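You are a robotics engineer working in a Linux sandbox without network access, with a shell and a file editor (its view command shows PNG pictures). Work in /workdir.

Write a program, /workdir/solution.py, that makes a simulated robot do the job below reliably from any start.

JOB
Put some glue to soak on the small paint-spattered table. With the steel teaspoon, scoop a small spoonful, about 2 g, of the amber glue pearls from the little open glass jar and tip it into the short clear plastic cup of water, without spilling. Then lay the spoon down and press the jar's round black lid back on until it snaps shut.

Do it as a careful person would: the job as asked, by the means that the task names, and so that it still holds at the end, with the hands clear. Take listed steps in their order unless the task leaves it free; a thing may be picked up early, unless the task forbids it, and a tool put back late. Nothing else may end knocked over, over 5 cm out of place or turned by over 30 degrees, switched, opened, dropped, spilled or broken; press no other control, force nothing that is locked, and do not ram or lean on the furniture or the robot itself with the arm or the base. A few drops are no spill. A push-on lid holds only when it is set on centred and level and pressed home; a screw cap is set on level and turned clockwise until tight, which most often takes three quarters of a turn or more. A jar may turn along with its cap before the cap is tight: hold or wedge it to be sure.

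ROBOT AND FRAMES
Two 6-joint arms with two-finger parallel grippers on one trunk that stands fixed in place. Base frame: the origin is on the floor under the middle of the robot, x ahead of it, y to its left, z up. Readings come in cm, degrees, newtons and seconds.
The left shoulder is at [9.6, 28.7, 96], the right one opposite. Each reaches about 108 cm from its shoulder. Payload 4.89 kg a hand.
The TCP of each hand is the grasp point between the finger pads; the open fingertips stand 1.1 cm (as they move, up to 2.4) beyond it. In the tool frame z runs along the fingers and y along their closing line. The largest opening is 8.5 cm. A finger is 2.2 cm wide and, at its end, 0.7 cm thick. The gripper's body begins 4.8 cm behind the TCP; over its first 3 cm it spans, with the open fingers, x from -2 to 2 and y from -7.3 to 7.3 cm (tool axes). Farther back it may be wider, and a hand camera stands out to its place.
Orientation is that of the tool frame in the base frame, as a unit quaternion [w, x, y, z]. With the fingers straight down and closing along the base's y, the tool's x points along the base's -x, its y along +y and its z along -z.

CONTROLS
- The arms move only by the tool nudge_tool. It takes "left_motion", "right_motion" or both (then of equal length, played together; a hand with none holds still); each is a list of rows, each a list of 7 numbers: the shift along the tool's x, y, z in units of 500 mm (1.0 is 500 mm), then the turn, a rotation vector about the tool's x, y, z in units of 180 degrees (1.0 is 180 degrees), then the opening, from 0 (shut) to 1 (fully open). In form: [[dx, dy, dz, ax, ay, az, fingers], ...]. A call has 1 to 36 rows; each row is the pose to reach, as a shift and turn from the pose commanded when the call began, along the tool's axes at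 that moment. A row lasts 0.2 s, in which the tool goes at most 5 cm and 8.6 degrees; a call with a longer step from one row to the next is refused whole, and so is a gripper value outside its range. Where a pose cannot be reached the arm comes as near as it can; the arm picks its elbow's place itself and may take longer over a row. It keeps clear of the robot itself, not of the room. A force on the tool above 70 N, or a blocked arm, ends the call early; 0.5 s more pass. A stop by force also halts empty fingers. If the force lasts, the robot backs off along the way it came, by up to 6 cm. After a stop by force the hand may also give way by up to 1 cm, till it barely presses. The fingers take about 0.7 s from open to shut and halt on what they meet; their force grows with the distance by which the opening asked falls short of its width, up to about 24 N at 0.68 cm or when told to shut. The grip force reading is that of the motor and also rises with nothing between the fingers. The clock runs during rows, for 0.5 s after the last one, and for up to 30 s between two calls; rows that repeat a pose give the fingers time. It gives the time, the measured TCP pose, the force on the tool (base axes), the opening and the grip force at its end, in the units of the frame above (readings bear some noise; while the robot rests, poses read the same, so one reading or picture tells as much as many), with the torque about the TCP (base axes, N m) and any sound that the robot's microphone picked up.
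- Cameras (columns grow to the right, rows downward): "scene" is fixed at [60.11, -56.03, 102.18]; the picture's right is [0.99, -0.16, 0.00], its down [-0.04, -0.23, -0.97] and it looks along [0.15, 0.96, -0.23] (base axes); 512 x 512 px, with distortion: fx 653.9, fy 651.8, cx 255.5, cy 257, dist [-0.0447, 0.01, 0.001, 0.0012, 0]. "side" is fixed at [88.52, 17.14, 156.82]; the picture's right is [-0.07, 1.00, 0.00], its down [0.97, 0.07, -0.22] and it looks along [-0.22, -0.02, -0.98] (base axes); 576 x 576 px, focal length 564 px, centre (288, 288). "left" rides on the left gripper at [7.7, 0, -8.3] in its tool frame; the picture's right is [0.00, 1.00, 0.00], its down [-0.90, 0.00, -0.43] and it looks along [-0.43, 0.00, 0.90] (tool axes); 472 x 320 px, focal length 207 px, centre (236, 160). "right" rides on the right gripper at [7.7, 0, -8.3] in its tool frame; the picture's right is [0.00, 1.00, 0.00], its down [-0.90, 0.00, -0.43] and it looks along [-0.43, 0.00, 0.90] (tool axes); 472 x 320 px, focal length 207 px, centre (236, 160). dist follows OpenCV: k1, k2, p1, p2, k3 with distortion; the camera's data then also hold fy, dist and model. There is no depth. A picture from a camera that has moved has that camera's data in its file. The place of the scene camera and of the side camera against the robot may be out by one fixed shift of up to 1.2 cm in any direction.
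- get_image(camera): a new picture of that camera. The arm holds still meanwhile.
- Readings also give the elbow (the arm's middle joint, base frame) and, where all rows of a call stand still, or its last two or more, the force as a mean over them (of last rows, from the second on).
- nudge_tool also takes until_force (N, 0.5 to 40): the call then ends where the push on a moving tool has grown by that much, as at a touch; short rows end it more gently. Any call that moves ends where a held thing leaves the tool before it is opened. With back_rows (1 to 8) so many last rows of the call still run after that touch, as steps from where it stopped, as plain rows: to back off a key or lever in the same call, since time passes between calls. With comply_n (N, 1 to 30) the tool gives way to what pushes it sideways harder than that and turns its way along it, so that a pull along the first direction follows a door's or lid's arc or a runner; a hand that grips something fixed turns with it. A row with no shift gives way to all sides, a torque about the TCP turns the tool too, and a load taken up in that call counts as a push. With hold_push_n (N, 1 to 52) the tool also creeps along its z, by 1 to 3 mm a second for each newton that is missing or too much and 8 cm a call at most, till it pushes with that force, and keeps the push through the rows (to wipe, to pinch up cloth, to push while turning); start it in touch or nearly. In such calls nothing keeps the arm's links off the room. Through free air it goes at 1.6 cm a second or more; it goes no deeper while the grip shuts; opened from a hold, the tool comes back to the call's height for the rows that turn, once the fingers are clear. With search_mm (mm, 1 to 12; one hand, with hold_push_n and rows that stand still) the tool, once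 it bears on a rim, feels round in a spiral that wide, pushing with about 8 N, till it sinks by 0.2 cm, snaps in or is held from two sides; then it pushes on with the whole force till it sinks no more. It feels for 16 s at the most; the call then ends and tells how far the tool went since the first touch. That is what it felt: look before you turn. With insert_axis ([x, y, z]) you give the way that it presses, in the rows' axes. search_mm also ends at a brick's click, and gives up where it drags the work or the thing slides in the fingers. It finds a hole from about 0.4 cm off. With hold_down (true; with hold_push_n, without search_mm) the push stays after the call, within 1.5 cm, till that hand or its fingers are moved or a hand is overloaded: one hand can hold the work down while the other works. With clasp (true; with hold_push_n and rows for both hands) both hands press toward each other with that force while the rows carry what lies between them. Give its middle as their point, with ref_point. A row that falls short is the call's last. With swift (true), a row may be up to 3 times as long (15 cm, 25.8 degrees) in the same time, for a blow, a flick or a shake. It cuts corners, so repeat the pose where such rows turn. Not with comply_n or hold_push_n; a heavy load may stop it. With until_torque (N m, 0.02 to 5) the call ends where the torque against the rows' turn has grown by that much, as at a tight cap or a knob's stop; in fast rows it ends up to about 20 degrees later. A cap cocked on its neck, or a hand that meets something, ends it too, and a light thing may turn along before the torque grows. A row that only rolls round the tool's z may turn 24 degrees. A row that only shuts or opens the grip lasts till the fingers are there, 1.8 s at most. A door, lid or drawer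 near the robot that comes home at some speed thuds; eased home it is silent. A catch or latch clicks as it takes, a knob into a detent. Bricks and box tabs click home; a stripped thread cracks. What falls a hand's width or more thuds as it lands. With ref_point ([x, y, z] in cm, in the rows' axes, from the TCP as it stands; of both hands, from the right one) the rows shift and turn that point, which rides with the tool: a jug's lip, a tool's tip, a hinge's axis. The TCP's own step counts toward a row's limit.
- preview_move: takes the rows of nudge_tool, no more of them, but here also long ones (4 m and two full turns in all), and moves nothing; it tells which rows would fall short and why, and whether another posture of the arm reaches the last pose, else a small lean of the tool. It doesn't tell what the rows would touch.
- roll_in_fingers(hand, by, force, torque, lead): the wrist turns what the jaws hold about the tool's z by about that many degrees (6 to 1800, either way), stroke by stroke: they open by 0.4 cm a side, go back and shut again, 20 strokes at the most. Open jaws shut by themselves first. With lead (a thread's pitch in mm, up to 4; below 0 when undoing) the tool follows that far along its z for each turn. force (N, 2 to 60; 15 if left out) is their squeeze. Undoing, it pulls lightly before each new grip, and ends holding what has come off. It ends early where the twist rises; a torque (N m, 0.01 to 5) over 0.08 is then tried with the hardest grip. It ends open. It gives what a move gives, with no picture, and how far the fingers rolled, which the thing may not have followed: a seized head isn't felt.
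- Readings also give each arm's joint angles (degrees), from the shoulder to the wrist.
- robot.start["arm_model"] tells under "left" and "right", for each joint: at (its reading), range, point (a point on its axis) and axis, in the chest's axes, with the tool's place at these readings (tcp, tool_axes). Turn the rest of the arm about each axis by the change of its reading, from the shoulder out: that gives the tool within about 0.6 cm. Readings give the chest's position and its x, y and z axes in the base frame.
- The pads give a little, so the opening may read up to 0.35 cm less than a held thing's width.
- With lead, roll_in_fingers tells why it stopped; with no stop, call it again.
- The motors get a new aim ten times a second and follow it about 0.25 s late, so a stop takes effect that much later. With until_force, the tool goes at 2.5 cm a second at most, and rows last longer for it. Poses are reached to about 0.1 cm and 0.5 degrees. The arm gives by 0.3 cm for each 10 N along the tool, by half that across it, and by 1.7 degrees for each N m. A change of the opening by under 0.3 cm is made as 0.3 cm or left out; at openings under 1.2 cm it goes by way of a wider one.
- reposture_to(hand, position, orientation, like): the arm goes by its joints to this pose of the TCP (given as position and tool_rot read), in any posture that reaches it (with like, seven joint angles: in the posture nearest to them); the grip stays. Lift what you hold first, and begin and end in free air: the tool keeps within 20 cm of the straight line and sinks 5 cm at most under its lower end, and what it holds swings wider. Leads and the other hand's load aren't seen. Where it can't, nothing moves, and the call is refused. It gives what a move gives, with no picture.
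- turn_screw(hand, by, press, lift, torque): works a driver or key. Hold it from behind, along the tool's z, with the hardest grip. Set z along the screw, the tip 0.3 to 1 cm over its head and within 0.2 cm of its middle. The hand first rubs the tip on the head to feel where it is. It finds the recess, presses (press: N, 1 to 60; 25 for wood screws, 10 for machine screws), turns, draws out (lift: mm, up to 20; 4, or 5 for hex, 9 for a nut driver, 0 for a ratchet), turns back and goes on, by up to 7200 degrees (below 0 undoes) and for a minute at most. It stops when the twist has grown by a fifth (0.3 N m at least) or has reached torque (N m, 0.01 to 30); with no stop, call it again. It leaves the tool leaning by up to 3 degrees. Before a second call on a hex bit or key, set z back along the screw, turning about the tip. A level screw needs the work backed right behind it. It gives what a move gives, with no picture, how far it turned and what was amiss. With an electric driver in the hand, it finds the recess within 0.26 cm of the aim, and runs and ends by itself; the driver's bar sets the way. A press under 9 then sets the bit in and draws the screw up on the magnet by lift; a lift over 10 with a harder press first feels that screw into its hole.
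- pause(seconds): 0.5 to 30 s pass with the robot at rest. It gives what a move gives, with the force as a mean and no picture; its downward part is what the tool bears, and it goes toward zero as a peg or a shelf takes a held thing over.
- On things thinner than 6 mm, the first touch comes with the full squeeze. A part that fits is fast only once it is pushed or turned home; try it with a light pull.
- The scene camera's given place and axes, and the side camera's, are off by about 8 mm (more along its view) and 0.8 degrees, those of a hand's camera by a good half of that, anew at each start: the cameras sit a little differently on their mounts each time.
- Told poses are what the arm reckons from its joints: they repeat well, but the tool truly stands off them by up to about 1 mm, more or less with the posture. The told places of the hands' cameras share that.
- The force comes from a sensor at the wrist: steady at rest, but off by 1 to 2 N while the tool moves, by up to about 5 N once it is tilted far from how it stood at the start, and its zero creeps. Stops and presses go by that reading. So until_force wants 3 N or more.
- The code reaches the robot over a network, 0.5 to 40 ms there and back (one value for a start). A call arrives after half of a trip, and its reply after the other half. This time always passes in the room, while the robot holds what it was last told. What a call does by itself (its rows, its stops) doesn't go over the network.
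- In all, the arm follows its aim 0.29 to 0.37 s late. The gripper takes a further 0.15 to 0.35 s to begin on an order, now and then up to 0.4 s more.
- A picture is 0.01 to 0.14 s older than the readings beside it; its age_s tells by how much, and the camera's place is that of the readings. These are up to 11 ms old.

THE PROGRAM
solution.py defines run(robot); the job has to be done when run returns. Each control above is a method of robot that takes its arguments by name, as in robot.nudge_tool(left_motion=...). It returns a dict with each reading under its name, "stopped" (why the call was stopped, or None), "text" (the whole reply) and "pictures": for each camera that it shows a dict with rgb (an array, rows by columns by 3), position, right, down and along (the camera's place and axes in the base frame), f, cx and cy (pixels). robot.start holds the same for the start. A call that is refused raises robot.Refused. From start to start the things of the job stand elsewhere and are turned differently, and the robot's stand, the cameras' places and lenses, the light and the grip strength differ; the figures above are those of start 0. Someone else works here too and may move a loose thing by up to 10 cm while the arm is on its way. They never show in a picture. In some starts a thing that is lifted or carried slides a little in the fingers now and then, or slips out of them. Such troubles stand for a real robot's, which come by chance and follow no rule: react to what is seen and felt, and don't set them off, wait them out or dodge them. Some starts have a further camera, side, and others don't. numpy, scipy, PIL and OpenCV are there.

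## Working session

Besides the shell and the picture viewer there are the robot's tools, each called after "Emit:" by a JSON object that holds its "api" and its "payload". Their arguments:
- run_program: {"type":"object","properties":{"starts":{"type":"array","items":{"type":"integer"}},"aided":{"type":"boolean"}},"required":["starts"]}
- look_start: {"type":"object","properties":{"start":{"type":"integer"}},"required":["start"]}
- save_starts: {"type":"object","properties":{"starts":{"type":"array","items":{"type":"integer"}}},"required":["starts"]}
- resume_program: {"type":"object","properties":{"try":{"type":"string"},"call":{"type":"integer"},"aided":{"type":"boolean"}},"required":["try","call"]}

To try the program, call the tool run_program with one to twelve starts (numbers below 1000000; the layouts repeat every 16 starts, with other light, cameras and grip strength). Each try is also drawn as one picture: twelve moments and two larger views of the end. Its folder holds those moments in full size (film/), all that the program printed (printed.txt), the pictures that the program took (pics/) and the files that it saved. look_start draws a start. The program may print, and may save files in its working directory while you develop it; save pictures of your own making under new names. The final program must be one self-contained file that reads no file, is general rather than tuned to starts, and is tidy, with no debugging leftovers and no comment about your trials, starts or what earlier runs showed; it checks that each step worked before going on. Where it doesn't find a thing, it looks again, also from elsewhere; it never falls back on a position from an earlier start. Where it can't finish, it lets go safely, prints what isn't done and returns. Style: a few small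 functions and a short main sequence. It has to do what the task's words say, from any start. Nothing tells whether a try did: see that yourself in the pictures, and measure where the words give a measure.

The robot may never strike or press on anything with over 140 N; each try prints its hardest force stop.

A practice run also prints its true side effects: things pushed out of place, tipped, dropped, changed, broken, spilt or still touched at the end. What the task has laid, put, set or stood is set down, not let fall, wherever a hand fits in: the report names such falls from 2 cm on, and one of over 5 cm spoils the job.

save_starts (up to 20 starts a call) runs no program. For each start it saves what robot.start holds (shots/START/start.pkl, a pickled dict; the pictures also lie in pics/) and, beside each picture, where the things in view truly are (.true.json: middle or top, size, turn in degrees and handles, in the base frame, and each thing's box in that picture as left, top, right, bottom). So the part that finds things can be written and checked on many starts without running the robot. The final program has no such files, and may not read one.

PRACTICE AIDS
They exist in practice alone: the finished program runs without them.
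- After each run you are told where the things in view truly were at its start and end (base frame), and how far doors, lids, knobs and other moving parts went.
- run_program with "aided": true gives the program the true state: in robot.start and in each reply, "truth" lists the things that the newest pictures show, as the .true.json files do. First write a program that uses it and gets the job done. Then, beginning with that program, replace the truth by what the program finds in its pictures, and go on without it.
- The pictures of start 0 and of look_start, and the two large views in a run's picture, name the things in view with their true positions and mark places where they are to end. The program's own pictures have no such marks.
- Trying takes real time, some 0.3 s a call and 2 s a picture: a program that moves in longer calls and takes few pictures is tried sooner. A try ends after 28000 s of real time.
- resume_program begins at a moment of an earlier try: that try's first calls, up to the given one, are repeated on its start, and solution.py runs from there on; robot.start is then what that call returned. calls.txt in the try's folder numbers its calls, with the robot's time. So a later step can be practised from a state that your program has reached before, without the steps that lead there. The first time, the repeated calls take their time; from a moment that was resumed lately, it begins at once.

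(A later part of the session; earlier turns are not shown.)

Emit:
{"api": "run_program", "payload": {"starts": [75,91,80,81,82,83,84,85]}}

```text
start 75: the program ran to its end; ended at 311 s after 213 calls; force stops 0; side effects: none; picture: runs/042_start75/film.png
truly, at the start (base frame, cm): teaspoon middle [94.4, 38.7, 67.1], turned -13.0 degrees; glue pearls jar middle [90.0, 9.7, 68.5], turned 21.0 degrees; plastic water cup middle [76.1, 12.7, 69.9], turned 4.0 degrees; square-headed lily slat middle [60.6, 65.9, 98.2], turned 0.0 degrees; pale lily slat middle [69.1, 65.9, 98.1], turned 0.0 degrees; coppered lily slat middle [52.5, 65.9, 97.9], turned 0.0 degrees; paint rag middle [78.3, 45.6, 67.9], its own corners [[70.0, 44.1, 65.7], [83.7, 41.1, 66.4], [86.0, 46.0, 66.4], [73.0, 49.4, 66.1]], 36% lying open; grape slat middle [77.9, 65.9, 98.0], turned 0.0 degrees; water lily slat middle [44.5, 65.9, 97.9], turned 0.0 degrees; rinsing mug middle [86.0, 52.4, 69.6], turned 135.0 degrees; laurel slat middle [36.8, 65.8, 97.6], turned 0.0 degrees; plastic palette middle [89.3, 37.0, 66.2], turned -90.0 degrees; silvered olive slat middle [29.0, 65.8, 97.5], turned 0.0 degrees; glue pearls lid middle [93.0, 19.0, 66.6], turned -90.0 degrees
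truly, at the end (base frame, cm): teaspoon middle [93.6, 38.6, 67.1], turned -14.0 degrees; glue pearls jar middle [90.0, 9.7, 68.5], turned 21.0 degrees; plastic water cup middle [76.1, 12.7, 69.9], turned 4.0 degrees; plastic palette middle [89.9, 36.1, 66.2], turned -90.0 degrees; paint rag middle [78.3, 45.4, 67.9], its own corners [[70.2, 43.7, 65.7], [83.7, 40.6, 66.3], [86.0, 46.0, 66.4], [73.0, 49.4, 66.1]], 38% lying open; rinsing mug middle [86.0, 52.4, 69.6], turned 135.0 degrees; fine brush middle [108.0, 37.3, 84.9], turned 77.0 degrees; picture card middle [108.8, 41.8, 84.5], turned -90.0 degrees; dark blue pot lid middle [109.6, 33.3, 73.6], turned -92.0 degrees; wicker basket middle [109.2, 41.1, 79.2], turned -88.0 degrees; red paint pot middle [109.6, 39.2, 70.6], turned -89.0 degrees; dark blue paint pot middle [109.6, 33.3, 70.6], turned -92.0 degrees; white pot lid middle [109.6, 45.2, 73.6], turned -91.0 degrees; green earth pot lid middle [109.6, 25.6, 73.6], turned -88.0 degrees; white paint pot middle [109.6, 45.2, 70.6], turned -91.0 degrees; fine brush middle [100.9, 17.7, 66.2], turned 94.0 degrees

start 91: the program ran to its end; ended at 237 s after 154 calls; force stops 0; side effects: none; picture: runs/042_start91/film.png
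truly, at the start (base frame, cm): teaspoon middle [94.4, 38.7, 67.1], turned -13.0 degrees; glue pearls jar middle [90.0, 9.7, 68.5], turned 21.0 degrees; plastic water cup middle [76.1, 12.7, 69.9], turned 4.0 degrees; square-headed lily slat middle [60.6, 65.9, 98.2], turned 0.0 degrees; pale lily slat middle [69.1, 65.9, 98.1], turned 0.0 degrees; coppered lily slat middle [52.5, 65.9, 97.9], turned 0.0 degrees; grape slat middle [77.9, 65.9, 98.0], turned 0.0 degrees; water lily slat middle [44.5, 65.9, 97.9], turned 0.0 degrees; laurel slat middle [36.8, 65.8, 97.6], turned 0.0 degrees; paint rag middle [78.3, 45.6, 67.9], its own corners [[70.0, 44.1, 65.7], [83.7, 41.1, 66.4], [86.0, 46.0, 66.4], [73.0, 49.4, 66.1]], 36% lying open; rinsing mug middle [86.0, 52.4, 69.6], turned 135.0 degrees; silvered olive slat middle [29.0, 65.8, 97.5], turned 0.0 degrees; plastic palette middle [89.3, 37.0, 66.2], turned -90.0 degrees
truly, at the end (base frame, cm): teaspoon middle [94.1, 38.8, 67.2], turned -14.0 degrees; glue pearls jar middle [90.0, 9.7, 68.5], turned 21.0 degrees; plastic water cup middle [76.1, 12.7, 69.9], turned 4.0 degrees; plastic palette middle [89.3, 36.7, 66.2], turned -90.0 degrees; paint rag middle [78.3, 45.5, 67.9], its own corners [[70.1, 44.1, 65.7], [83.6, 40.9, 66.4], [86.0, 46.0, 66.4], [73.0, 49.4, 66.1]], 36% lying open; rinsing mug middle [86.0, 52.4, 69.6], turned 135.0 degrees; fine brush middle [108.0, 37.3, 84.9], turned 77.0 degrees; picture card middle [108.8, 41.8, 84.5], turned -90.0 degrees; dark blue pot lid middle [109.6, 33.3, 73.6], turned -92.0 degrees; wicker basket middle [109.2, 41.1, 79.2], turned -88.0 degrees; red paint pot middle [109.6, 39.2, 70.6], turned -89.0 degrees; dark blue paint pot middle [109.6, 33.3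, 70.6], turned -92.0 degrees; green earth pot lid middle [109.6, 25.6, 73.6], turned -88.0 degrees; white paint pot middle [109.6, 45.2, 70.6], turned -91.0 degrees; fine brush middle [100.9, 17.7, 66.2], turned 94.0 degrees; green earth paint pot middle [109.6, 25.6, 70.6], turned -88.0 degrees

start 80: the program ran to its end; ended at 261 s after 163 calls; force stops 0; side effects: none; picture: runs/042_start80/film.png
truly, at the start (base frame, cm): teaspoon middle [87.2, 32.5, 67.1], turned 25.0 degrees; glue pearls jar middle [77.7, 21.0, 68.5], turned -48.0 degrees; plastic water cup middle [78.0, 11.0, 69.9], turned -90.0 degrees; square-headed lily slat middle [60.6, 65.9, 98.2], turned 0.0 degrees; pale lily slat middle [69.1, 65.9, 98.1], turned 0.0 degrees; coppered lily slat middle [52.5, 65.9, 97.9], turned 0.0 degrees; grape slat middle [77.9, 65.9, 98.0], turned 0.0 degrees; paint rag middle [78.3, 45.6, 67.9], its own corners [[70.0, 44.1, 65.7], [83.7, 41.1, 66.4], [86.0, 46.0, 66.4], [73.0, 49.4, 66.1]], 36% lying open; rinsing mug middle [86.0, 52.4, 69.6], turned 135.0 degrees; plastic palette middle [89.3, 37.0, 66.2], turned -90.0 degrees
truly, at the end (base frame, cm): teaspoon middle [87.2, 32.5, 67.1], turned 24.0 degrees; glue pearls jar middle [77.7, 21.0, 68.5], turned -48.0 degrees; plastic water cup middle [78.0, 11.0, 69.9], turned -90.0 degrees; glue pearls lid middle [77.7, 21.0, 70.8], turned -130.0 degrees; plastic palette middle [89.4, 36.9, 66.2], turned -90.0 degrees; paint rag middle [78.3, 45.6, 67.9], its own corners [[70.0, 44.0, 65.7], [83.7, 41.1, 66.4], [86.0, 46.0, 66.4], [73.0, 49.4, 66.1]], 36% lying open; rinsing mug middle [86.0, 52.4, 69.6], turned 135.0 degrees; fine brush middle [100.9, 17.7, 66.2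], turned 94.0 degrees; dark blue pot lid middle [109.6, 33.3, 73.6], turned -92.0 degrees; fine brush middle [102.8, 15.4, 66.4], turned 87.0 degrees; dark blue paint pot middle [109.6, 33.3, 70.6], turned -92.0 degrees; red pot lid middle [109.6, 39.2, 73.6], turned -89.0 degrees; green earth paint pot middle [109.6, 25.6, 70.6], turned -88.0 degrees; picture card middle [108.8, 41.8, 84.5], turned -90.0 degrees; fine brush middle [104.3, 14.9, 66.3], turned 87.0 degrees; wicker basket middle [109.2, 41.1, 79.2], turned -88.0 degrees

start 81: the program ran to its end; ended at 262 s after 171 calls; force stops 0; side effects: none; picture: runs/042_start81/film.png
truly, at the start (base frame, cm): teaspoon middle [82.7, 31.0, 67.1], turned -176.0 degrees; glue pearls jar middle [75.0, 22.0, 68.5], turned -90.0 degrees; plastic water cup middle [76.4, 12.1, 69.9], turned -113.0 degrees; square-headed lily slat middle [55.6, 65.9, 98.2], turned 0.0 degrees; coppered lily slat middle [47.5, 65.9, 97.9], turned 0.0 degrees; pale lily slat middle [64.1, 65.9, 98.1], turned 0.0 degrees; water lily slat middle [39.5, 65.9, 97.9], turned 0.0 degrees; grape slat middle [72.9, 65.9, 98.0], turned 0.0 degrees; paint rag middle [73.3, 45.6, 67.9], its own corners [[65.0, 44.1, 65.7], [78.7, 41.1, 66.4], [81.0, 46.0, 66.4], [68.0, 49.4, 66.1]], 36% lying open; rinsing mug middle [81.0, 52.4, 69.6], turned 135.0 degrees; silvered olive slat middle [24.0, 65.8, 97.5], turned 0.0 degrees; plastic palette middle [84.3, 37.0, 66.2], turned -90.0 degrees; olive slat middle [16.3, 65.8, 97.5], turned 0.0 degrees
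truly, at the end (base frame, cm): teaspoon middle [82.7, 30.7, 67.1], turned -178.0 degrees; glue pearls jar middle [75.0, 22.0, 68.5], turned -90.0 degrees; plastic water cup middle [76.4, 12.1, 69.9], turned -113.0 degrees; glue pearls lid middle [75.0, 22.0, 70.8], turned -125.0 degrees; plastic palette middle [84.4, 36.7, 66.2], turned -90.0 degrees; paint rag middle [73.3, 45.5, 67.9], its own corners [[65.1, 44.0, 65.7], [78.7, 41.0, 66.4], [81.0, 46.0, 66.4], [68.0, 49.4, 66.1]], 36% lying open; fine brush middle [95.9, 17.7, 66.2], turned 94.0 degrees; rinsing mug middle [81.0, 52.4, 69.6], turned 135.0 degrees; fine brush middle [97.8, 15.4, 66.4], turned 87.0 degrees; fine brush middle [103.0, 37.3, 84.9], turned 77.0 degrees; green earth pot lid middle [104.6, 25.6, 73.6], turned -88.0 degrees; dark blue pot lid middle [104.6, 33.3, 73.6], turned -92.0 degrees; green earth paint pot middle [104.6, 25.6, 70.6], turned -88.0 degrees; dark blue paint pot middle [104.6, 33.3, 70.6], turned -92.0 degrees; fine brush middle [99.3, 14.9, 66.3], turned 87.0 degrees; violet pot lid middle [104.6, 19.7, 73.6], turned -91.0 degrees

start 82: the program ran to its end; ended at 268 s after 171 calls; force stops 0; side effects: none; picture: runs/042_start82/film.png
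truly, at the start (base frame, cm): teaspoon middle [76.3, 35.3, 67.1], turned 160.0 degrees; glue pearls jar middle [67.3, 21.2, 68.5], turned -92.0 degrees; plastic water cup middle [68.0, 11.0, 69.9], turned -90.0 degrees; pale lily slat middle [59.1, 65.9, 98.1], turned 0.0 degrees; grape slat middle [67.9, 65.9, 98.0], turned 0.0 degrees; square-headed lily slat middle [50.6, 65.9, 98.2], turned 0.0 degrees; coppered lily slat middle [42.5, 65.9, 97.9], turned 0.0 degrees; paint rag middle [68.3, 45.6, 67.9], its own corners [[60.0, 44.1, 65.7], [73.7, 41.1, 66.4], [76.0, 46.0, 66.4], [63.0, 49.4, 66.1]], 36% lying open; water lily slat middle [34.5, 65.9, 97.9], turned 0.0 degrees; rinsing mug middle [76.0, 52.4, 69.6], turned 135.0 degrees; laurel slat middle [26.8, 65.8, 97.6], turned 0.0 degrees; plastic palette middle [79.3, 37.0, 66.2], turned -90.0 degrees; picture card middle [98.8, 41.8, 84.5], turned -90.0 degrees; fine brush middle [98.0, 37.3, 84.9], turned 77.0 degrees; silvered olive slat middle [19.0, 65.8, 97.5], turned 0.0 degrees; wicker basket middle [99.2, 41.1, 79.2], turned -88.0 degrees
truly, at the end (base frame, cm): teaspoon middle [76.3, 35.3, 67.1], turned 159.0 degrees; glue pearls jar middle [67.2, 21.3, 68.5], turned -91.0 degrees; plastic water cup middle [68.0, 11.0, 69.9], turned -90.0 degrees; glue pearls lid middle [67.2, 21.3, 70.8], turned -124.0 degrees; plastic palette middle [79.4, 37.0, 66.2], turned -90.0 degrees; paint rag middle [68.3, 45.6, 67.9], its own corners [[60.0, 44.0, 65.7], [73.7, 41.1, 66.4], [76.0, 46.0, 66.4], [63.0, 49.4, 66.1]], 36% lying open; rinsing mug middle [76.0, 52.4, 69.6], turned 135.0 degrees; fine brush middle [98.0, 37.3, 84.9], turned 77.0 degrees; fine brush middle [90.9, 17.7, 66.2], turned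 94.0 degrees; dark blue pot lid middle [99.6, 33.3, 73.6], turned -92.0 degrees; picture card middle [98.8, 41.8, 84.5], turned -90.0 degrees; red pot lid middle [99.6, 39.2, 73.6], turned -89.0 degrees; dark blue paint pot middle [99.6, 33.3, 70.6], turned -92.0 degrees; green earth pot lid middle [99.6, 25.6, 73.6], turned -88.0 degrees; wicker basket middle [99.2, 41.1, 79.2], turned -88.0 degrees; red paint pot middle [99.6, 39.2, 70.6], turned -89.0 degrees

start 83: the program ran to its end; ended at 221 s after 144 calls; force stops 0; side effects: none; picture: runs/042_start83/film.png
truly, at the start (base frame, cm): teaspoon middle [82.9, 35.5, 67.1], turned -161.0 degrees; glue pearls jar middle [67.5, 20.9, 68.5], turned -59.0 degrees; plastic water cup middle [68.0, 11.0, 69.9], turned -90.0 degrees; pale lily slat middle [59.1, 65.9, 98.1], turned 0.0 degrees; grape slat middle [67.9, 65.9, 98.0], turned 0.0 degrees; square-headed lily slat middle [50.6, 65.9, 98.2], turned 0.0 degrees; coppered lily slat middle [42.5, 65.9, 97.9], turned 0.0 degrees; paint rag middle [68.3, 45.6, 67.9], its own corners [[60.0, 44.1, 65.7], [73.7, 41.1, 66.4], [76.0, 46.0, 66.4], [63.0, 49.4, 66.1]], 36% lying open; rinsing mug middle [76.0, 52.4, 69.6], turned 135.0 degrees; water lily slat middle [34.5, 65.9, 97.9], turned 0.0 degrees; laurel slat middle [26.8, 65.8, 97.6], turned 0.0 degrees; plastic palette middle [79.3, 37.0, 66.2], turned -90.0 degrees; picture card middle [98.8, 41.8, 84.5], turned -90.0 degrees; fine brush middle [98.0, 37.3, 84.9], turned 77.0 degrees; glue pearls lid middle [83.0, 19.0, 66.6], turned -90.0 degrees; wicker basket middle [99.2, 41.1, 79.2], turned -88.0 degrees
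truly, at the end (base frame, cm): teaspoon middle [84.2, 36.0, 67.2], turned -161.0 degrees; glue pearls jar middle [67.3, 21.2, 68.5], turned -62.0 degrees; plastic water cup middle [68.0, 11.0, 69.9], turned -90.0 degrees; plastic palette middle [79.3, 36.9, 66.2], turned -90.0 degrees; glue pearls lid middle [67.3, 21.2, 70.8], turned -130.0 degrees; paint rag middle [68.3, 45.6, 67.9], its own corners [[60.0, 44.1, 65.7], [73.7, 41.1, 66.4], [76.0, 46.0, 66.4], [63.0, 49.4, 66.1]], 36% lying open; rinsing mug middle [76.0, 52.4, 69.6], turned 135.0 degrees; fine brush middle [98.0, 37.3, 84.9], turned 77.0 degrees; dark blue pot lid middle [99.6, 33.3, 73.6], turned -92.0 degrees; fine brush middle [90.9, 17.7, 66.2], turned 94.0 degrees; picture card middle [98.8, 41.8, 84.5], turned -90.0 degrees; red pot lid middle [99.6, 39.2, 73.6], turned -89.0 degrees; dark blue paint pot middle [99.6, 33.3, 70.6], turned -92.0 degrees; wicker basket middle [99.2, 41.1, 79.2], turned -88.0 degrees; green earth pot lid middle [99.6, 25.6, 73.6], turned -88.0 degrees; red paint pot middle [99.6, 39.2, 70.6], turned -89.0 degrees

start 84: the program ran to its end; ended at 281 s after 182 calls; force stops 0; side effects: none; picture: runs/042_start84/film.png
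truly, at the start (base frame, cm): teaspoon middle [78.8, 36.0, 67.0], turned 18.0 degrees; glue pearls jar middle [71.7, 22.8, 68.5], turned 72.0 degrees; plastic water cup middle [73.4, 12.7, 69.9], turned -173.0 degrees; pale lily slat middle [64.1, 65.9, 98.1], turned 0.0 degrees; grape slat middle [72.9, 65.9, 98.0], turned 0.0 degrees; square-headed lily slat middle [55.6, 65.9, 98.2], turned 0.0 degrees; coppered lily slat middle [47.5, 65.9, 97.9], turned 0.0 degrees; paint rag middle [73.3, 45.6, 67.9], its own corners [[65.0, 44.1, 65.7], [78.7, 41.1, 66.4], [81.0, 46.0, 66.4], [68.0, 49.4, 66.1]], 36% lying open; rinsing mug middle [81.0, 52.4, 69.6], turned 135.0 degrees; plastic palette middle [84.3, 37.0, 66.2], turned -90.0 degrees; fine brush middle [103.0, 37.3, 84.9], turned 77.0 degrees; picture card middle [103.8, 41.8, 84.5], turned -90.0 degrees; wicker basket middle [104.2, 41.1, 79.2], turned -88.0 degrees; glue pearls lid middle [88.0, 19.0, 66.6], turned -90.0 degrees; raw sienna pot lid middle [104.6, 51.1, 73.6], turned -88.0 degrees
truly, at the end (base frame, cm): teaspoon middle [78.8, 35.8, 67.0], turned 19.0 degrees; glue pearls jar middle [71.7, 22.8, 68.5], turned 72.0 degrees; plastic water cup middle [73.4, 12.7, 69.9], turned -173.0 degrees; glue pearls lid middle [71.7, 22.8, 70.8], turned -120.0 degrees; plastic palette middle [84.4, 36.9, 66.2], turned -90.0 degrees; paint rag middle [73.3, 45.6, 67.9], its own corners [[65.0, 44.1, 65.7], [78.7, 41.1, 66.4], [81.0, 46.0, 66.4], [68.0, 49.4, 66.1]], 36% lying open; rinsing mug middle [81.0, 52.4, 69.6], turned 135.0 degrees; fine brush middle [103.0, 37.3, 84.9], turned 77.0 degrees; fine brush middle [95.9, 17.7, 66.2], turned 94.0 degrees; dark blue pot lid middle [104.6,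 33.3, 73.6], turned -92.0 degrees; picture card middle [103.8, 41.8, 84.5], turned -90.0 degrees; red pot lid middle [104.6, 39.2, 73.6], turned -89.0 degrees; wicker basket middle [104.2, 41.1, 79.2], turned -88.0 degrees; dark blue paint pot middle [104.6, 33.3, 70.6], turned -92.0 degrees; green earth pot lid middle [104.6, 25.6, 73.6], turned -88.0 degrees; red paint pot middle [104.6, 39.2, 70.6], turned -89.0 degrees

start 85: the program ran to its end; ended at 226 s after 151 calls; force stops 0; side effects: none; picture: runs/042_start85/film.png
truly, at the start (base frame, cm): teaspoon middle [88.0, 32.6, 67.1], turned 159.0 degrees; glue pearls jar middle [77.4, 21.5, 68.5], turned 31.0 degrees; plastic water cup middle [73.0, 11.0, 69.9], turned -90.0 degrees; square-headed lily slat middle [55.6, 65.9, 98.2], turned 0.0 degrees; pale lily slat middle [64.1, 65.9, 98.1], turned 0.0 degrees; coppered lily slat middle [47.5, 65.9, 97.9], turned 0.0 degrees; grape slat middle [72.9, 65.9, 98.0], turned 0.0 degrees; water lily slat middle [39.5, 65.9, 97.9], turned 0.0 degrees; paint rag middle [73.3, 45.6, 67.9], its own corners [[65.0, 44.1, 65.7], [78.7, 41.1, 66.4], [81.0, 46.0, 66.4], [68.0, 49.4, 66.1]], 36% lying open; laurel slat middle [31.8, 65.8, 97.6], turned 0.0 degrees; rinsing mug middle [81.0, 52.4, 69.6], turned 135.0 degrees; silvered olive slat middle [24.0, 65.8, 97.5], turned 0.0 degrees; plastic palette middle [84.3, 37.0, 66.2], turned -90.0 degrees
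truly, at the end (base frame, cm): teaspoon middle [88.1, 32.6, 67.1], turned 159.0 degrees; glue pearls jar middle [77.4, 21.5, 68.5], turned 31.0 degrees; plastic water cup middle [73.0, 11.0, 69.9], turned -90.0 degrees; glue pearls lid middle [77.4, 21.5, 70.8], turned -80.0 degrees; plastic palette middle [84.4, 36.9, 66.2], turned -90.0 degrees; paint rag middle [73.3, 45.6, 67.9], its own corners [[65.0, 44.0, 65.7], [78.7, 41.1, 66.4], [81.0, 46.0, 66.4], [68.0, 49.4, 66.1]], 36% lying open; rinsing mug middle [81.0, 52.4, 69.6], turned 135.0 degrees; fine brush middle [95.9, 17.7, 66.2], turned 94.0 degrees; fine brush middle [103.0, 37.3, 84.9], turned 77.0 degrees; dark blue pot lid middle [104.6, 33.3, 73.6], turned -92.0 degrees; green earth pot lid middle [104.6, 25.6, 73.6], turned -88.0 degrees; dark blue paint pot middle [104.6, 33.3, 70.6], turned -92.0 degrees; fine brush middle [97.8, 15.4, 66.4], turned 87.0 degrees; red pot lid middle [104.6, 39.2, 73.6], turned -89.0 degrees; green earth paint pot middle [104.6, 25.6, 70.6], turned -88.0 degrees; picture card middle [103.8, 41.8, 84.5], turned -90.0 degrees
```

```bash
cd /workdir && ls runs | tail -5 && python3 dev/log.py runs/042_* | cut -c1-220 | head -230
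```

```text
042_start82
042_start83
042_start84
042_start85
042_start91
75 S1.07 w0.76 
     !!  SHORT [90.92  6.04 81.59] ['left hand out of reach, approached as far as the arm can: row 6 (row 6: joint 3 at its end (1 is at the shoulder); short by 1.2 cm and 0.0 degrees)']
     e<-0.2,20> e 
     !!REGRIP
     e lay0.12 w0.76 
     !!  SHORT [90.89  5.94 81.6 ] ['left hand out of reach, approached as far as the arm can: row 6 (row 6: joint 3 at its end (1 is at the shoulder); short by 1.2 cm and 0.0 degrees)']
     e<0.0,17> 2.1 @45 cup=1.66<0.1,21> e<0.2,25> e lay0.12 w7.25 
     !!  SHORT [94.2  13.99 77.53] ['left hand out of reach, approached as far as the arm can: row 2 (row 2: joint 3 at its end (1 is at the shoulder); short by 0.9 cm and 1.0 degrees)']
     
     !!  SHORT [94.19 13.78 77.58] ['left hand out of reach, approached as far as the arm can: row 1 (row 1: joint 3 at its end (1 is at the shoulder); short by 1.5 cm and 4.0 degrees)']
     
     !!  SHORT [94.38 14.04 77.58] ['left hand out of reach, approached as far as the arm can: row 1 (row 1: joint 3 at its end (1 is at the shoulder); short by 0.7 cm and 3.0 degrees)']
     slide (0, 0) 0.86 0.86 gap4.33 press True 7.62 min 0.26 0.26 0.42
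80 S1.11 w0.76 e<-0.0,8> 2.6 2.7 2.6 2.1 @48 cup=1.85 e e lay0.09 w7.26 slide (0, 0) 0.85 0.85 gap4.33 press True 7.59 min 0.33 0.24 0.4
81 S0.96 w0.8 e<-0.0,-4> 2.5 2.4 2.4 2.4 2.1 @49 cup=2.18 e e lay0.11 w7.25 slide (0, 0) 0.94 0.94 gap5.01 gap4.26 press True 7.65 min 0.42 0.19 0.4
82 S0.91 w0.81 e<-0.1,-4> 2.9 3.0 2.8 2.9 1.8 @49 cup=1.86 e e lay0.03 w7.25 slide (0, 0) 0.93 0.93 gap5.00 gap4.31 press True 7.54 min 0.41 0.27 0.33
83 S0.87 w0.79 e<0.0,-5> 2.7 1.8<0.2,-0> @46 cup=1.67<0.3,4> e<0.6,9> e lay w7.23 slide (0, 0) 0.93 0.93 gap5.02 gap4.32 press True 7.52 min 0.39 0.25 0.46
84 S0.88 w0.76 e<0.2,10> 3.0 2.9 2.7 2.4 2.4 2.0 @50 cup=1.92 e e lay0.01 w7.26 slide (0, 0) 0.96 0.96 gap4.34 press True 7.57 min 0.44 0.32 0.38
85 S0.93 w0.82 e<-0.1,-4> 2.5 2.4 2.0 @47 cup=1.85 e e lay w7.24 slide (0, 0) 0.98 0.98 gap4.31 press True 7.57 min 0.42 0.2 0.42
91 S0.88 w0.75 
     !!  SHORT [90.82  5.99 81.42] ['left hand out of reach, approached as far as the arm can: row 6 (row 6: joint 3 at its end (1 is at the shoulder); short by 1.0 cm and 0.0 degrees)']
     e<-0.1,10> 3.1 2.2<-0.1,13> @46 cup=1.97 e<-0.1,19> e lay0.14 w7.24 
     !!  SHORT [94.09 13.74 77.34] ['left hand out of reach, approached as far as the arm can: row 2 (row 2: joint 3 at its end (1 is at the shoulder); short by 0.7 cm and 1.0 degrees)']
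     
     !!  SHORT [94.12 13.55 77.36] ['left hand out of reach, approached as far as the arm can: row 1 (row 1: joint 3 at its end (1 is at the shoulder); short by 1.4 cm and 4.0 degrees)']
     
     !!  SHORT [94.39 13.8  77.34] ['left hand out of reach, approached as far as the arm can: row 1 (row 1: joint 3 at its end (1 is at the shoulder); short by 0.7 cm and 3.0 degrees)']
     slide (0, 0) 0.81 0.81 gap5.01 gap4.23 press True 7.63 min 0.23 0.29 0.39
```

```bash
cd /workdir && wc -l dev/sol.py && sed -n 1,420p dev/sol.py
```

```text
813 dev/sol.py
"""Spoon about 2 g of glue pearls into the cup of water, lay the spoon down and snap the lid onto the jar.

The left arm does the work and finds everything with its own camera. Lengths are in cm, angles in degrees.
"""
import contextlib
import itertools
import pickle, builtins, functools; BOWLS = []  #DBG

import cv2
import numpy as np
from scipy.optimize import least_squares
from scipy.spatial.transform import Rotation

UP = np.array([0.0, 0.0, 1.0])
SHOULDER = np.array([9.6, 28.7])
PARK = np.array([48.0, -15.0, 108.0])   # the idle right hand waits here
TABLE_GUESS = 66.0                      # only seeds the measurement of the table's height
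WORKSPACE = np.array([82.0, 28.0]), 24  # middle and half width of the area searched

# Hand poses to look round from: x, y, z, heading, pitch.
LOOKOUTS = [(72, 27, 92, 180, 0), (80, 34, 89, 250, 0), (88, 38, 90, 270, 0), (82, 40, 90, 180, 15), (84, 28, 89, 180, 0),
            (86, 28, 90, 95, 0), (78, 20, 88, 110, 0), (70, 22, 88, 180, 20), (76, 26, 86, 180, -15)]
SECOND_LOOKOUTS = [(68, 36, 90, 180, 0), (74, 42, 90, 260, 0), (86, 42, 91, 230, 10), (88, 30, 90, 180, 10),
                   (86, 16, 90, 130, 10), (74, 12, 90, 100, 0), (66, 16, 90, 180, 0)]

FULL_WIDTH = 8.5                        # of the open fingers
# The hand's largest step and turn per row.
BRISK, GENTLE, SLOW = (3.5, 7.0), (1.2, 3.0), (0.5, 2.5)

# The spoon's frame: x toward the bowl, z up, origin on the surface that it lies on, under its middle.
SPOON_TIP = np.array([7.0, 0.0, 1.07])
SPOON_GRIP = np.array([-2.2, 0.0, 2.5])
# Stations of the spoon's tip: distance beyond the vessel's middle, height over the table, pitch.
CARRY, CHECK, ENTER = (2.5, 10.5, 12), (1.5, 7.5, 15), (1.5, 5.5, 25)
FARTHEST = (0.5, 11, -10)               # needs more reach than any station does, however the spoon has slid
DIP = [(0.0, 4.5, 50), (-0.3, 3.8, 60), (-0.3, 1.3, 60)]
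SWEEP = [(1.0, 1.1, 50), (2.3, 1.3, 38), (2.3, 2.8, 28), (1.9, 4.0, 26)]
TIP_BACK = [CARRY, CHECK, ENTER, (0.0, 4.5, 50), (0.0, 4.5, 75), (0.0, 8.0, 50), CARRY]
POUR = [(0.0, 9.3, 20), (-0.3, 8.3, 35), (-0.3, 7.5, 50), (-0.3, 7.3, 65), (-0.3, 7.3, 80)]
WITHDRAW = [(0.0, 10, 60), (1.0, 11, 35), CARRY]
DOSE, LEEWAY = 2.0, 0.3                 # grams
HEAP = 0.68                             # grams in a heap at the spoon's tip, per square of its length

LID_SEATED = 4.66                       # the lid's lower edge is below this height once it has sunk over the jar's lip


class Unfinished(Exception):
    """A step of the job cannot be completed."""


# ---------------------------------------------------------------- seeing

def blur(image, sigma):
    return cv2.GaussianBlur(image, (0, 0), sigma)


def slopes(image, sigma):
    """Gradient of log brightness per channel, as complex numbers (down + i * right)."""
    level = blur(np.log(image + 20), sigma)
    return np.gradient(level, axis=0) + 1j * np.gradient(level, axis=1)


def sample(image, pixels):
    pixels = pixels.astype(np.float32)
    return np.concatenate([cv2.remap(image, pixels[i:i + 30000], None, cv2.INTER_LINEAR)
                           for i in range(0, len(pixels), 30000)])


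class Camera:
    """The hand camera when it took a picture; `fix` is the shift and turn of its mount."""

    def __init__(self, picture, fix):
        axes = np.array([picture['right'], picture['down'], picture['along']]).T
        self.origin = picture['position'] + axes @ fix[:3]
        self.axes = axes @ Rotation.from_rotvec(fix[3:6]).as_matrix()
        self.focal = picture['f']
        self.middle = np.array([picture['cx'], picture['cy']]) - 0.5

    def project(self, points):
        q = (points - self.origin) @ self.axes
        return q[..., :2] / np.maximum(q[..., 2:], 0.1) * self.focal + self.middle

    def on_plane(self, pixels, z):
        rays = np.c_[(pixels - self.middle) / self.focal, np.ones(len(pixels))] @ self.axes.T
        return self.origin + rays * ((z - self.origin[2]) / rays[:, 2:])


class View(Camera):
    """A picture, less the rows that the fingers reach into, with the directions of its edges."""

    def __init__(self, picture, fix):
        super().__init__(picture, fix)
        self.rgb = picture['rgb'].astype(np.float32)
        self.clear = np.zeros(self.rgb.shape[:2], np.float32)
        self.clear[2:185, 2:-2] = 1
        s = slopes(self.rgb, 0.7)
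        edges = (s ** 2).mean(axis=2) / (blur((np.abs(s) ** 2).mean(axis=2), 1.5) + 0.04 ** 2) * self.clear
        self.edges = np.dstack([edges.real, edges.imag, self.clear]).astype(np.float32)


def calibrate(pictures):
    """The camera's fix and the table's height at which the table's pattern agrees in all pictures."""
    sift = cv2.SIFT_create(1000, contrastThreshold=0.02, enable_precise_upscale=True)
    marks = [sift.detectAndCompute(cv2.cvtColor(p['rgb'], cv2.COLOR_RGB2GRAY), None) for p in pictures]
    pairs = []
    for i, j in itertools.combinations(range(len(pictures)), 2):
        matches = cv2.BFMatcher().knnMatch(marks[i][1], marks[j][1], k=2)
        spots = [marks[i][0][a.queryIdx].pt + marks[j][0][a.trainIdx].pt for a, b in matches if a.distance < 0.75 * b.distance]
        pairs.append((i, j, np.reshape(spots, (-1, 4))))

    def misfit(x):
        cameras = [Camera(p, x) for p in pictures]
        return np.concatenate([cameras[i].on_plane(spots[:, :2], x[6]) - cameras[j].on_plane(spots[:, 2:], x[6])
                               for i, j, spots in pairs])[:, :2]

    x = np.r_[np.zeros(6), TABLE_GUESS]
    for scale in (0.5, 0.1, 0.04):
        near = np.linalg.norm(misfit(x), axis=1) < 8 * scale
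        if near.sum() < 200:
            raise Unfinished('the table top was not found')
        x = least_squares(lambda x: misfit(x)[near].ravel(), x, loss='cauchy', f_scale=scale, x_scale='jac').x
    return x[:6], x[6]


def top_map(views, feature, centre, half, cell, z):
    """A feature of the views as seen from above on the plane at height z, averaged; and each cell's x, y."""
    steps = np.arange(-half, half, cell)
    x, y = np.meshgrid(centre[0] + steps, centre[1] + steps, indexing='ij')
    total = count = 0
    for view in views:
        pixels = view.project(np.dstack([x, y, np.full_like(x, z)]))
        seen = sample(view.clear, pixels)
        total, count = total + feature(sample(view.rgb, pixels), cell) * seen, count + seen
    return (total / np.maximum(count, min(len(views), 3))).astype(np.float32), np.dstack([x, y])


def white_line(image, cell):
    level = np.log(image.min(axis=2) + 20)
    window = np.ones((2 * round(0.45 / cell) + 1,) * 2)
    return np.minimum(cv2.morphologyEx(level, cv2.MORPH_TOPHAT, window), 0.6) * (level > 4.6)


def amber(image, cell):
    r, g, b = blur(image, 0.08 / cell).transpose(2, 0, 1)
    return np.clip(((g - b) / (g + b + 10) - 0.25) * 5, 0, 1) * (r > g) * (r < 1.9 * g)


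def plain_dark(image, cell):
    busy = blur(np.abs(slopes(image, 0.06 / cell)).mean(axis=2), 0.1 / cell) / cell
    tint = np.ptp(image, axis=2) / (image.mean(axis=2) + 20)
    return np.exp(-(busy / 0.5) ** 2 - (tint / 0.25) ** 2 - (image.mean(axis=2) / 90) ** 4)


def detail(image, cell):
    level = blur(np.log(image + 20), 0.1 / cell)
    return (level - blur(level, 1 / cell)).transpose(2, 0, 1)


def edge_match(views, outlines):
    """How well edges in the views run along each of the outlines (outlines x points x 3)."""
    total = count = 0
    for view in views:
        pixels = view.project(outlines)
        du, dv = np.moveaxis(np.gradient(pixels, axis=1), 2, 0)
        real, imag, seen = np.moveaxis(sample(view.edges, pixels), 2, 0)
        total += ((real * (du * du - dv * dv) - imag * 2 * du * dv) / (du * du + dv * dv + 1e-9)).mean(axis=1)
        count += seen.mean(axis=1)
    return np.maximum(total, 0) / np.maximum(count, 0.7 * min(len(views), 3))


def climb(score, tries, spread):
    """The best parameters and their score, by a narrowing random search about the best tries."""
    rng = np.random.default_rng(0)
    for scale in (1, 1, 0.5, 0.25, 0.1):
        best = tries[np.argsort(-score(tries))[:30]]
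        tries = np.vstack([best, *(best + rng.normal(size=(30, *best.shape)) * spread * scale)])
    scores = score(tries)
    return tries[scores.argmax()], scores.max()


def circles(centres, radius, z):
    ring = radius * np.exp(1j * np.linspace(0, 2 * np.pi, 90))
    return np.dstack([centres[:, :1] + ring.real, centres[:, 1:] + ring.imag, np.full((len(centres), 90), z)])


# Round things: what marks them, its height, rings (from, to, weight) to weigh it by, sharp rims (radius, height).
ROUND = {'cup': (white_line, 7.85, [(3.5, 3.9, 1), (3.0, 3.35, -0.5), (4.05, 4.4, -0.5)], [(3.5, 7.85), (3.88, 7.85)]),
         'jar': (amber, 2.3, [(1.0, 2.95, 0.7), (3.05, 4.0, -0.7)], [(3.38, 5.0), (3.3, 4.9), (3.22, 4.8)]),
         'lid': (plain_dark, 1.1, [(1.5, 3.4, 1), (3.5, 4.6, -2)], [(3.57, 1.05)])}


def find_round(views, name, table, centre, reach):
    """The x, y of the cup, jar or lid within reach of centre, or None."""
    feature, height, rings, rims = ROUND[name]
    cell = 0.15 if reach > 8 else 0.08
    field, places = top_map(views, feature, centre, reach + 5, cell, table + height)
    n = int(5 / cell)
    radius = np.hypot(*np.mgrid[-n:n + 1, -n:n + 1]) * cell
    bands = [(np.clip(np.minimum(radius - a, b - radius) / cell + 0.5, 0, 1), weight) for a, b, weight in rings]
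    score = cv2.filter2D(field, -1, sum(band * weight / band.sum() for band, weight in bands))[n:-n, n:-n]
    rough = places[n:-n, n:-n][np.unravel_index(score.argmax(), score.shape)]
    print('(%s %.2f)' % (name, score.max()), end=' ')  #DBG
    if score.max() < 0.17:
        return None

    def fit(tries):
        match = np.mean([edge_match(views, circles(tries, r, table + z)) for r, z in rims], axis=0)
        return match * np.exp(-((tries - rough) ** 2).sum(axis=1) / 2)

    return climb(fit, rough + np.mgrid[-1:1:0.08, -1:1:0.08].reshape(2, -1).T, 0.1)[0]


def spoon_outline():
    """One side of the handle and the rim of the bowl, in the spoon's frame."""
    u, t = np.linspace(-6.9, 2.5, 25), np.linspace(2.85, -2.85, 40)
    side = np.c_[u, np.interp(u, [-4, -1, 2.5], [0.38, 0.26, 0.2]), np.interp(u, [-7, -4, -1, 1, 2.5], [0.2, 0.37, 1.07, 1.4, 1.4])]
    return side, np.c_[4.68 + 2.29 * np.cos(t), np.sin(t) * (1.41 - 0.14 * np.cos(t)), np.full(40, SPOON_TIP[2])]


def spoon_match(views, place):
    """How well the spoon's outline shows when `place` maps its points to each try."""
    side, rim = spoon_outline()
    handle = (edge_match(views, place(side)) + edge_match(views, place(side * [1, -1, 1]))) / 2
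    return np.sqrt(handle * edge_match(views, place(rim)))


def lying(poses):
    """Maps points of the spoon to where they are if it lies at these poses (x, y, z, heading, pitch)."""
    def place(points):
        side = (points[:, 0] + 1j * points[:, 2]) * np.exp(-1j * np.radians(poses[:, 4:]))
        plan = (side.real + 1j * points[:, 1]) * np.exp(1j * np.radians(poses[:, 3:4]))
        return poses[:, None, :3] + np.dstack([plan.real, plan.imag, side.imag])
    return place


def find_spoon(views, table, centre, reach, least):
    """The pose of the spoon on the table, or None. Being a mirror, it looks different from each place; paint does not."""
    cell, z = 0.15, table + 0.3
    mean, places = top_map(views, detail, centre, reach + 9, cell, z)
    square, _ = top_map(views, lambda image, cell: detail(image, cell) ** 2, centre, reach + 9, cell, z)
    shine = blur(np.log(np.maximum(square - mean ** 2, 0).mean(axis=0) + 0.04 ** 2) / 2, 1)
    u, t = np.linspace(-6.6, 1.8, 8), np.exp(1j * np.linspace(-2.4, 2.4, 8))
    probes = np.r_[u, u + 1.3j * (-1) ** np.arange(8), 4.8 + 1.4 * t.real + 0.7j * t.imag, 4.8 + 3.2 * t.real + 2.4j * t.imag]

    def contrast(poses):
        cells = (lying(poses)(np.c_[probes.real, probes.imag, np.zeros(32)])[..., :2] - places[0, 0]) / cell
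        handle, beside, bowl, around = sample(shine, cells[..., ::-1]).reshape(-1, 4, 8).mean(axis=2).T
        return np.sqrt(np.maximum(handle - beside, 0) * np.maximum(bowl - around, 0))

    steps = np.arange(-reach, reach, 0.5)
    tries = np.stack(np.meshgrid(centre[0] + steps, centre[1] + steps, z, np.arange(0, 360, 6), 0), axis=-1).reshape(-1, 5)
    tries = tries[np.argsort(-np.concatenate([contrast(part) for part in np.array_split(tries, 30)]))[:4000]]
    pose, score = climb(lambda poses: np.sqrt(contrast(poses) * spoon_match(views, lying(poses))), tries, [0.3, 0.3, 0, 2, 0])
    print('  spoon', np.round(pose, 2), 'score %.2f' % score)  #DBG
    return pose if score > least else None


def find_leaning_spoon(views, table, jar):
    """The pose of the spoon with its bowl in the jar and its handle on the rim, or None."""
    ahead, aside, heading, pitch = np.random.default_rng(0).uniform([-4.5, -1.5, 0, 10], [-2, 1.5, 360, 40], (40000, 4)).T
    plan = complex(*jar) + (ahead + 1j * aside) * np.exp(1j * np.radians(heading))
    tries = np.c_[plan.real, plan.imag, table + 3.9 - (ahead + 3.6) * np.tan(np.radians(pitch)), heading, pitch]
    pose, score = climb(lambda poses: spoon_match(views, lying(poses)), tries, [0.2, 0.2, 0.2, 2, 2])
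    print('  leaning', np.round(pose, 2), 'score %.2f' % score)  #DBG
    return pose if score > 0.41 else None


def refind_spoon(view, pose):
    """The spoon's pose if one close view shows it near this one, else None."""
    pose, score = climb(lambda poses: spoon_match([view], lying(poses)), pose[None], [0.3, 0.3, 0, 3, 0])
    print('spoon look', np.round(pose, 2), 'score %.2f' % score)  #DBG
    return pose if score > 0.41 else None


def spoon_in_hand(position, rotation, grips):
    """Maps points of the spoon to where they are if a hand at this pose holds it in these grips (slide, pitch, yaw)."""
    frames = (rotation * downward(0).inv() * Rotation.from_euler('YZ', grips[:, 1:], degrees=True)).as_matrix()
    return lambda points: position + (points - SPOON_GRIP - grips[:, None, :1] * [1, 0, 0]) @ frames.transpose(0, 2, 1)


def find_grip(view, change, position, rotation):
    """The held spoon's grip, or None. `change` tells how much each pixel varied as the hand swayed: the spoon's did not."""
    moving, rim, middle = change / (change + 15) * 3 - 1, spoon_outline()[1], np.array([4.7, 0, SPOON_TIP[2]])

    def fit(grips):
        def ring(size):
            return spoon_in_hand(position, rotation, grips)(middle + (rim - middle) * size)
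        rise = [sample(moving, view.project(ring(0.98 + d))) - sample(moving, view.project(ring(0.98 - d))) for d in (0.04, 0.1, 0.25)]
        return np.mean(rise, axis=(0, 2)) + edge_match([view], ring(0.98)) / 2

    tries = np.stack(np.meshgrid(np.arange(-1.6, 3.5, 0.2), np.arange(-20, 31, 2), [0]), axis=-1).reshape(-1, 3)
    grip, score = climb(fit, tries, [0.1, 1, 0.5])
    print('held', np.round(grip, 1), 'score %.2f' % score, end=' ')  #DBG
    return grip if score > 0.8 else None


def grams_in_bowl(view, place):
    """The weight of the pearls in the spoon, from how far their heap reaches back from its tip."""
    along, across = np.meshgrid(np.arange(0.2, 3.4, 0.05), np.linspace(-0.8, 0.8, 33))
    points = place(SPOON_TIP + np.c_[-along.ravel(), across.ravel(), np.zeros(along.size)])
    pearls = amber(sample(view.rgb, view.project(points).reshape(*along.shape, 2)), 0.05)
    heap = blur(cv2.morphologyEx(pearls, cv2.MORPH_CLOSE, cv2.getStructuringElement(cv2.MORPH_ELLIPSE, (13, 13))), 2) > 0.3
    u, v = np.meshgrid(np.arange(-2.2, 2.2, 0.05), np.arange(-1.4, 1.4, 0.05))  #DBG
    BOWLS.append(sample(view.rgb, view.project(place(np.c_[u.ravel() + 4.8, v.ravel(), np.full(u.size, SPOON_TIP[2])])).reshape(*u.shape, 2)))  #DBG
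    return HEAP * (3.2 * heap.mean()) ** 2


def has_shifted(before, now, point):
    """Whether the pattern that a held thing showed round a point has moved in the picture since."""
    column, row = before.project(point).astype(int)
    match = cv2.matchTemplate(now.rgb[row - 55:row + 55, column - 65:column + 65],
                              before.rgb[row - 30:row + 30, column - 40:column + 40], cv2.TM_CCOEFF_NORMED)
    print('lid slide', tuple(int(k) - 25 for k in np.unravel_index(match.argmax(), match.shape)), 'score %.2f %.2f' % (match.max(), match[22:29, 22:29].max()))  #DBG
    return match.max() > match[22:29, 22:29].max() + 0.03


# ---------------------------------------------------------------- moving

def turned(heading, pitch=0.0):
    return Rotation.from_euler('ZY', [heading, pitch], degrees=True)


def downward(heading, pitch=0.0):
    """The fingers down and the camera toward the heading; pitch lowers the camera's side."""
    return turned(heading, pitch) * Rotation.from_euler('x', 180, degrees=True)


class Arm:
    """One arm with its camera. A pose is a position and a rotation of the TCP."""

    def __init__(self, robot, side):
        self.robot, self.side = robot, side
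        self.opening, self.holding, self.snapped, self.pace, self.fix = 1.0, None, False, BRISK, np.zeros(6)
        self.read(robot.start)
        self.shots = []  #DBG

    def read(self, reply):
        self.position = np.array(reply[self.side + '_position'], float)
        self.rotation = Rotation.from_quat(np.roll(reply[self.side + '_tool_rot'], -1))
        self.width = reply[self.side + '_width']
        self.snapped |= 'snap' in reply['text']
        self.fell_short = 'out of reach' in reply['text']
        if self.fell_short: print('  SHORT', self.position, [l for l in reply['text'].split('\n') if 'out of reach' in l])  #DBG
        if self.holding and self.width < self.opening * FULL_WIDTH + 0.12:
            print('SLIPPED', self.holding, self.width, np.round(self.position, 1))  #DBG
            self.holding = None

    def rows(self, poses):
        back = self.rotation.inv()
        rows = [np.r_[back.apply(p - self.position) / 50, (back * r).as_rotvec() / np.pi, self.opening].tolist() for p, r in poses]
        return {self.side + '_motion': rows}

    def send(self, poses, **options):
        reply = self.robot.nudge_tool(**self.rows(poses), **options)
        self.read(reply)
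        if reply['stopped'] and not options: print('  STOP', reply['stopped'], self.position)  #DBG
        return reply['stopped']

    def path(self, stations, step, turn):
        p, r = self.position, self.rotation
        for position, rotation in stations:
            twist = (r.inv() * rotation).as_rotvec()
            n = int(max(np.linalg.norm(position - p) / step, np.degrees(np.linalg.norm(twist)) / turn)) + 1
            yield from ((p + (position - p) * k / n, r * Rotation.from_rotvec(twist * k / n)) for k in range(1, n + 1))
            p, r = position, rotation
        yield p, r

    def go(self, *stations, pace=None):
        """Move through free air in straight lines, as far as the arm reaches, even if the held thing slips out."""
        step, turn = pace or self.pace
        poses = list(self.path(stations, step, turn))
        while poses:
            part = poses[:min(36, int(170 / turn))]
            stopped, done = self.send(part), len(part)
            if stopped and 'left the tool' not in stopped:
                raise Unfinished('the arm was stopped: ' + stopped)
            if self.fell_short:
                return
            if stopped:
                done = 1 + np.argmin([np.linalg.norm(p - self.position) + (r.inv() * self.rotation).magnitude() for p, r in part])
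            poses = list(self.path(poses[done:done + 1], step, turn))[:-1] + poses[done + 1:]

    def feel(self, position, force=4.0, step=0.3):
        """Move straight toward the position; True if something was touched on the way."""
        step = max(step, np.linalg.norm(position - self.position) / 33)
        return bool(self.send(list(self.path([(position, self.rotation)], step, 5)), until_force=force))

    def rise(self, height, pace=None):
        self.go((self.position + height * UP, self.rotation), pace=pace)

    def fingers(self, opening):
        self.opening, self.holding = opening, None
        self.send([(self.position, self.rotation)] * 5)

    def grip(self, name, opening, least, most):
        """Close the fingers; True if they stop at a width between least and most."""
        self.fingers(opening)
        print('grip', name, self.width)  #DBG
        if least < self.width < most:
            self.holding = name
        return self.holding == name

    def press(self, force, **options):
        """Push along the fingers; True if a snap has been heard by now."""
        self.send([(self.position, self.rotation)] * 10, hold_push_n=force, **options)
        return self.snapped

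    def reaches(self, *poses):
        return 'fall short' not in self.robot.preview_move(**self.rows(poses))['text']

    def picture(self, tag=''):
        picture = self.robot.get_image(camera=self.side)['pictures'][self.side]
        self.shots.append((tag, picture, self.position, self.rotation, self.width))  #DBG
        return picture

    def look(self, *stations, tag='', pace=None):
        self.go(*stations, pace=pace)
        return View(self.picture(tag), self.fix)

    def sway_look(self):
```

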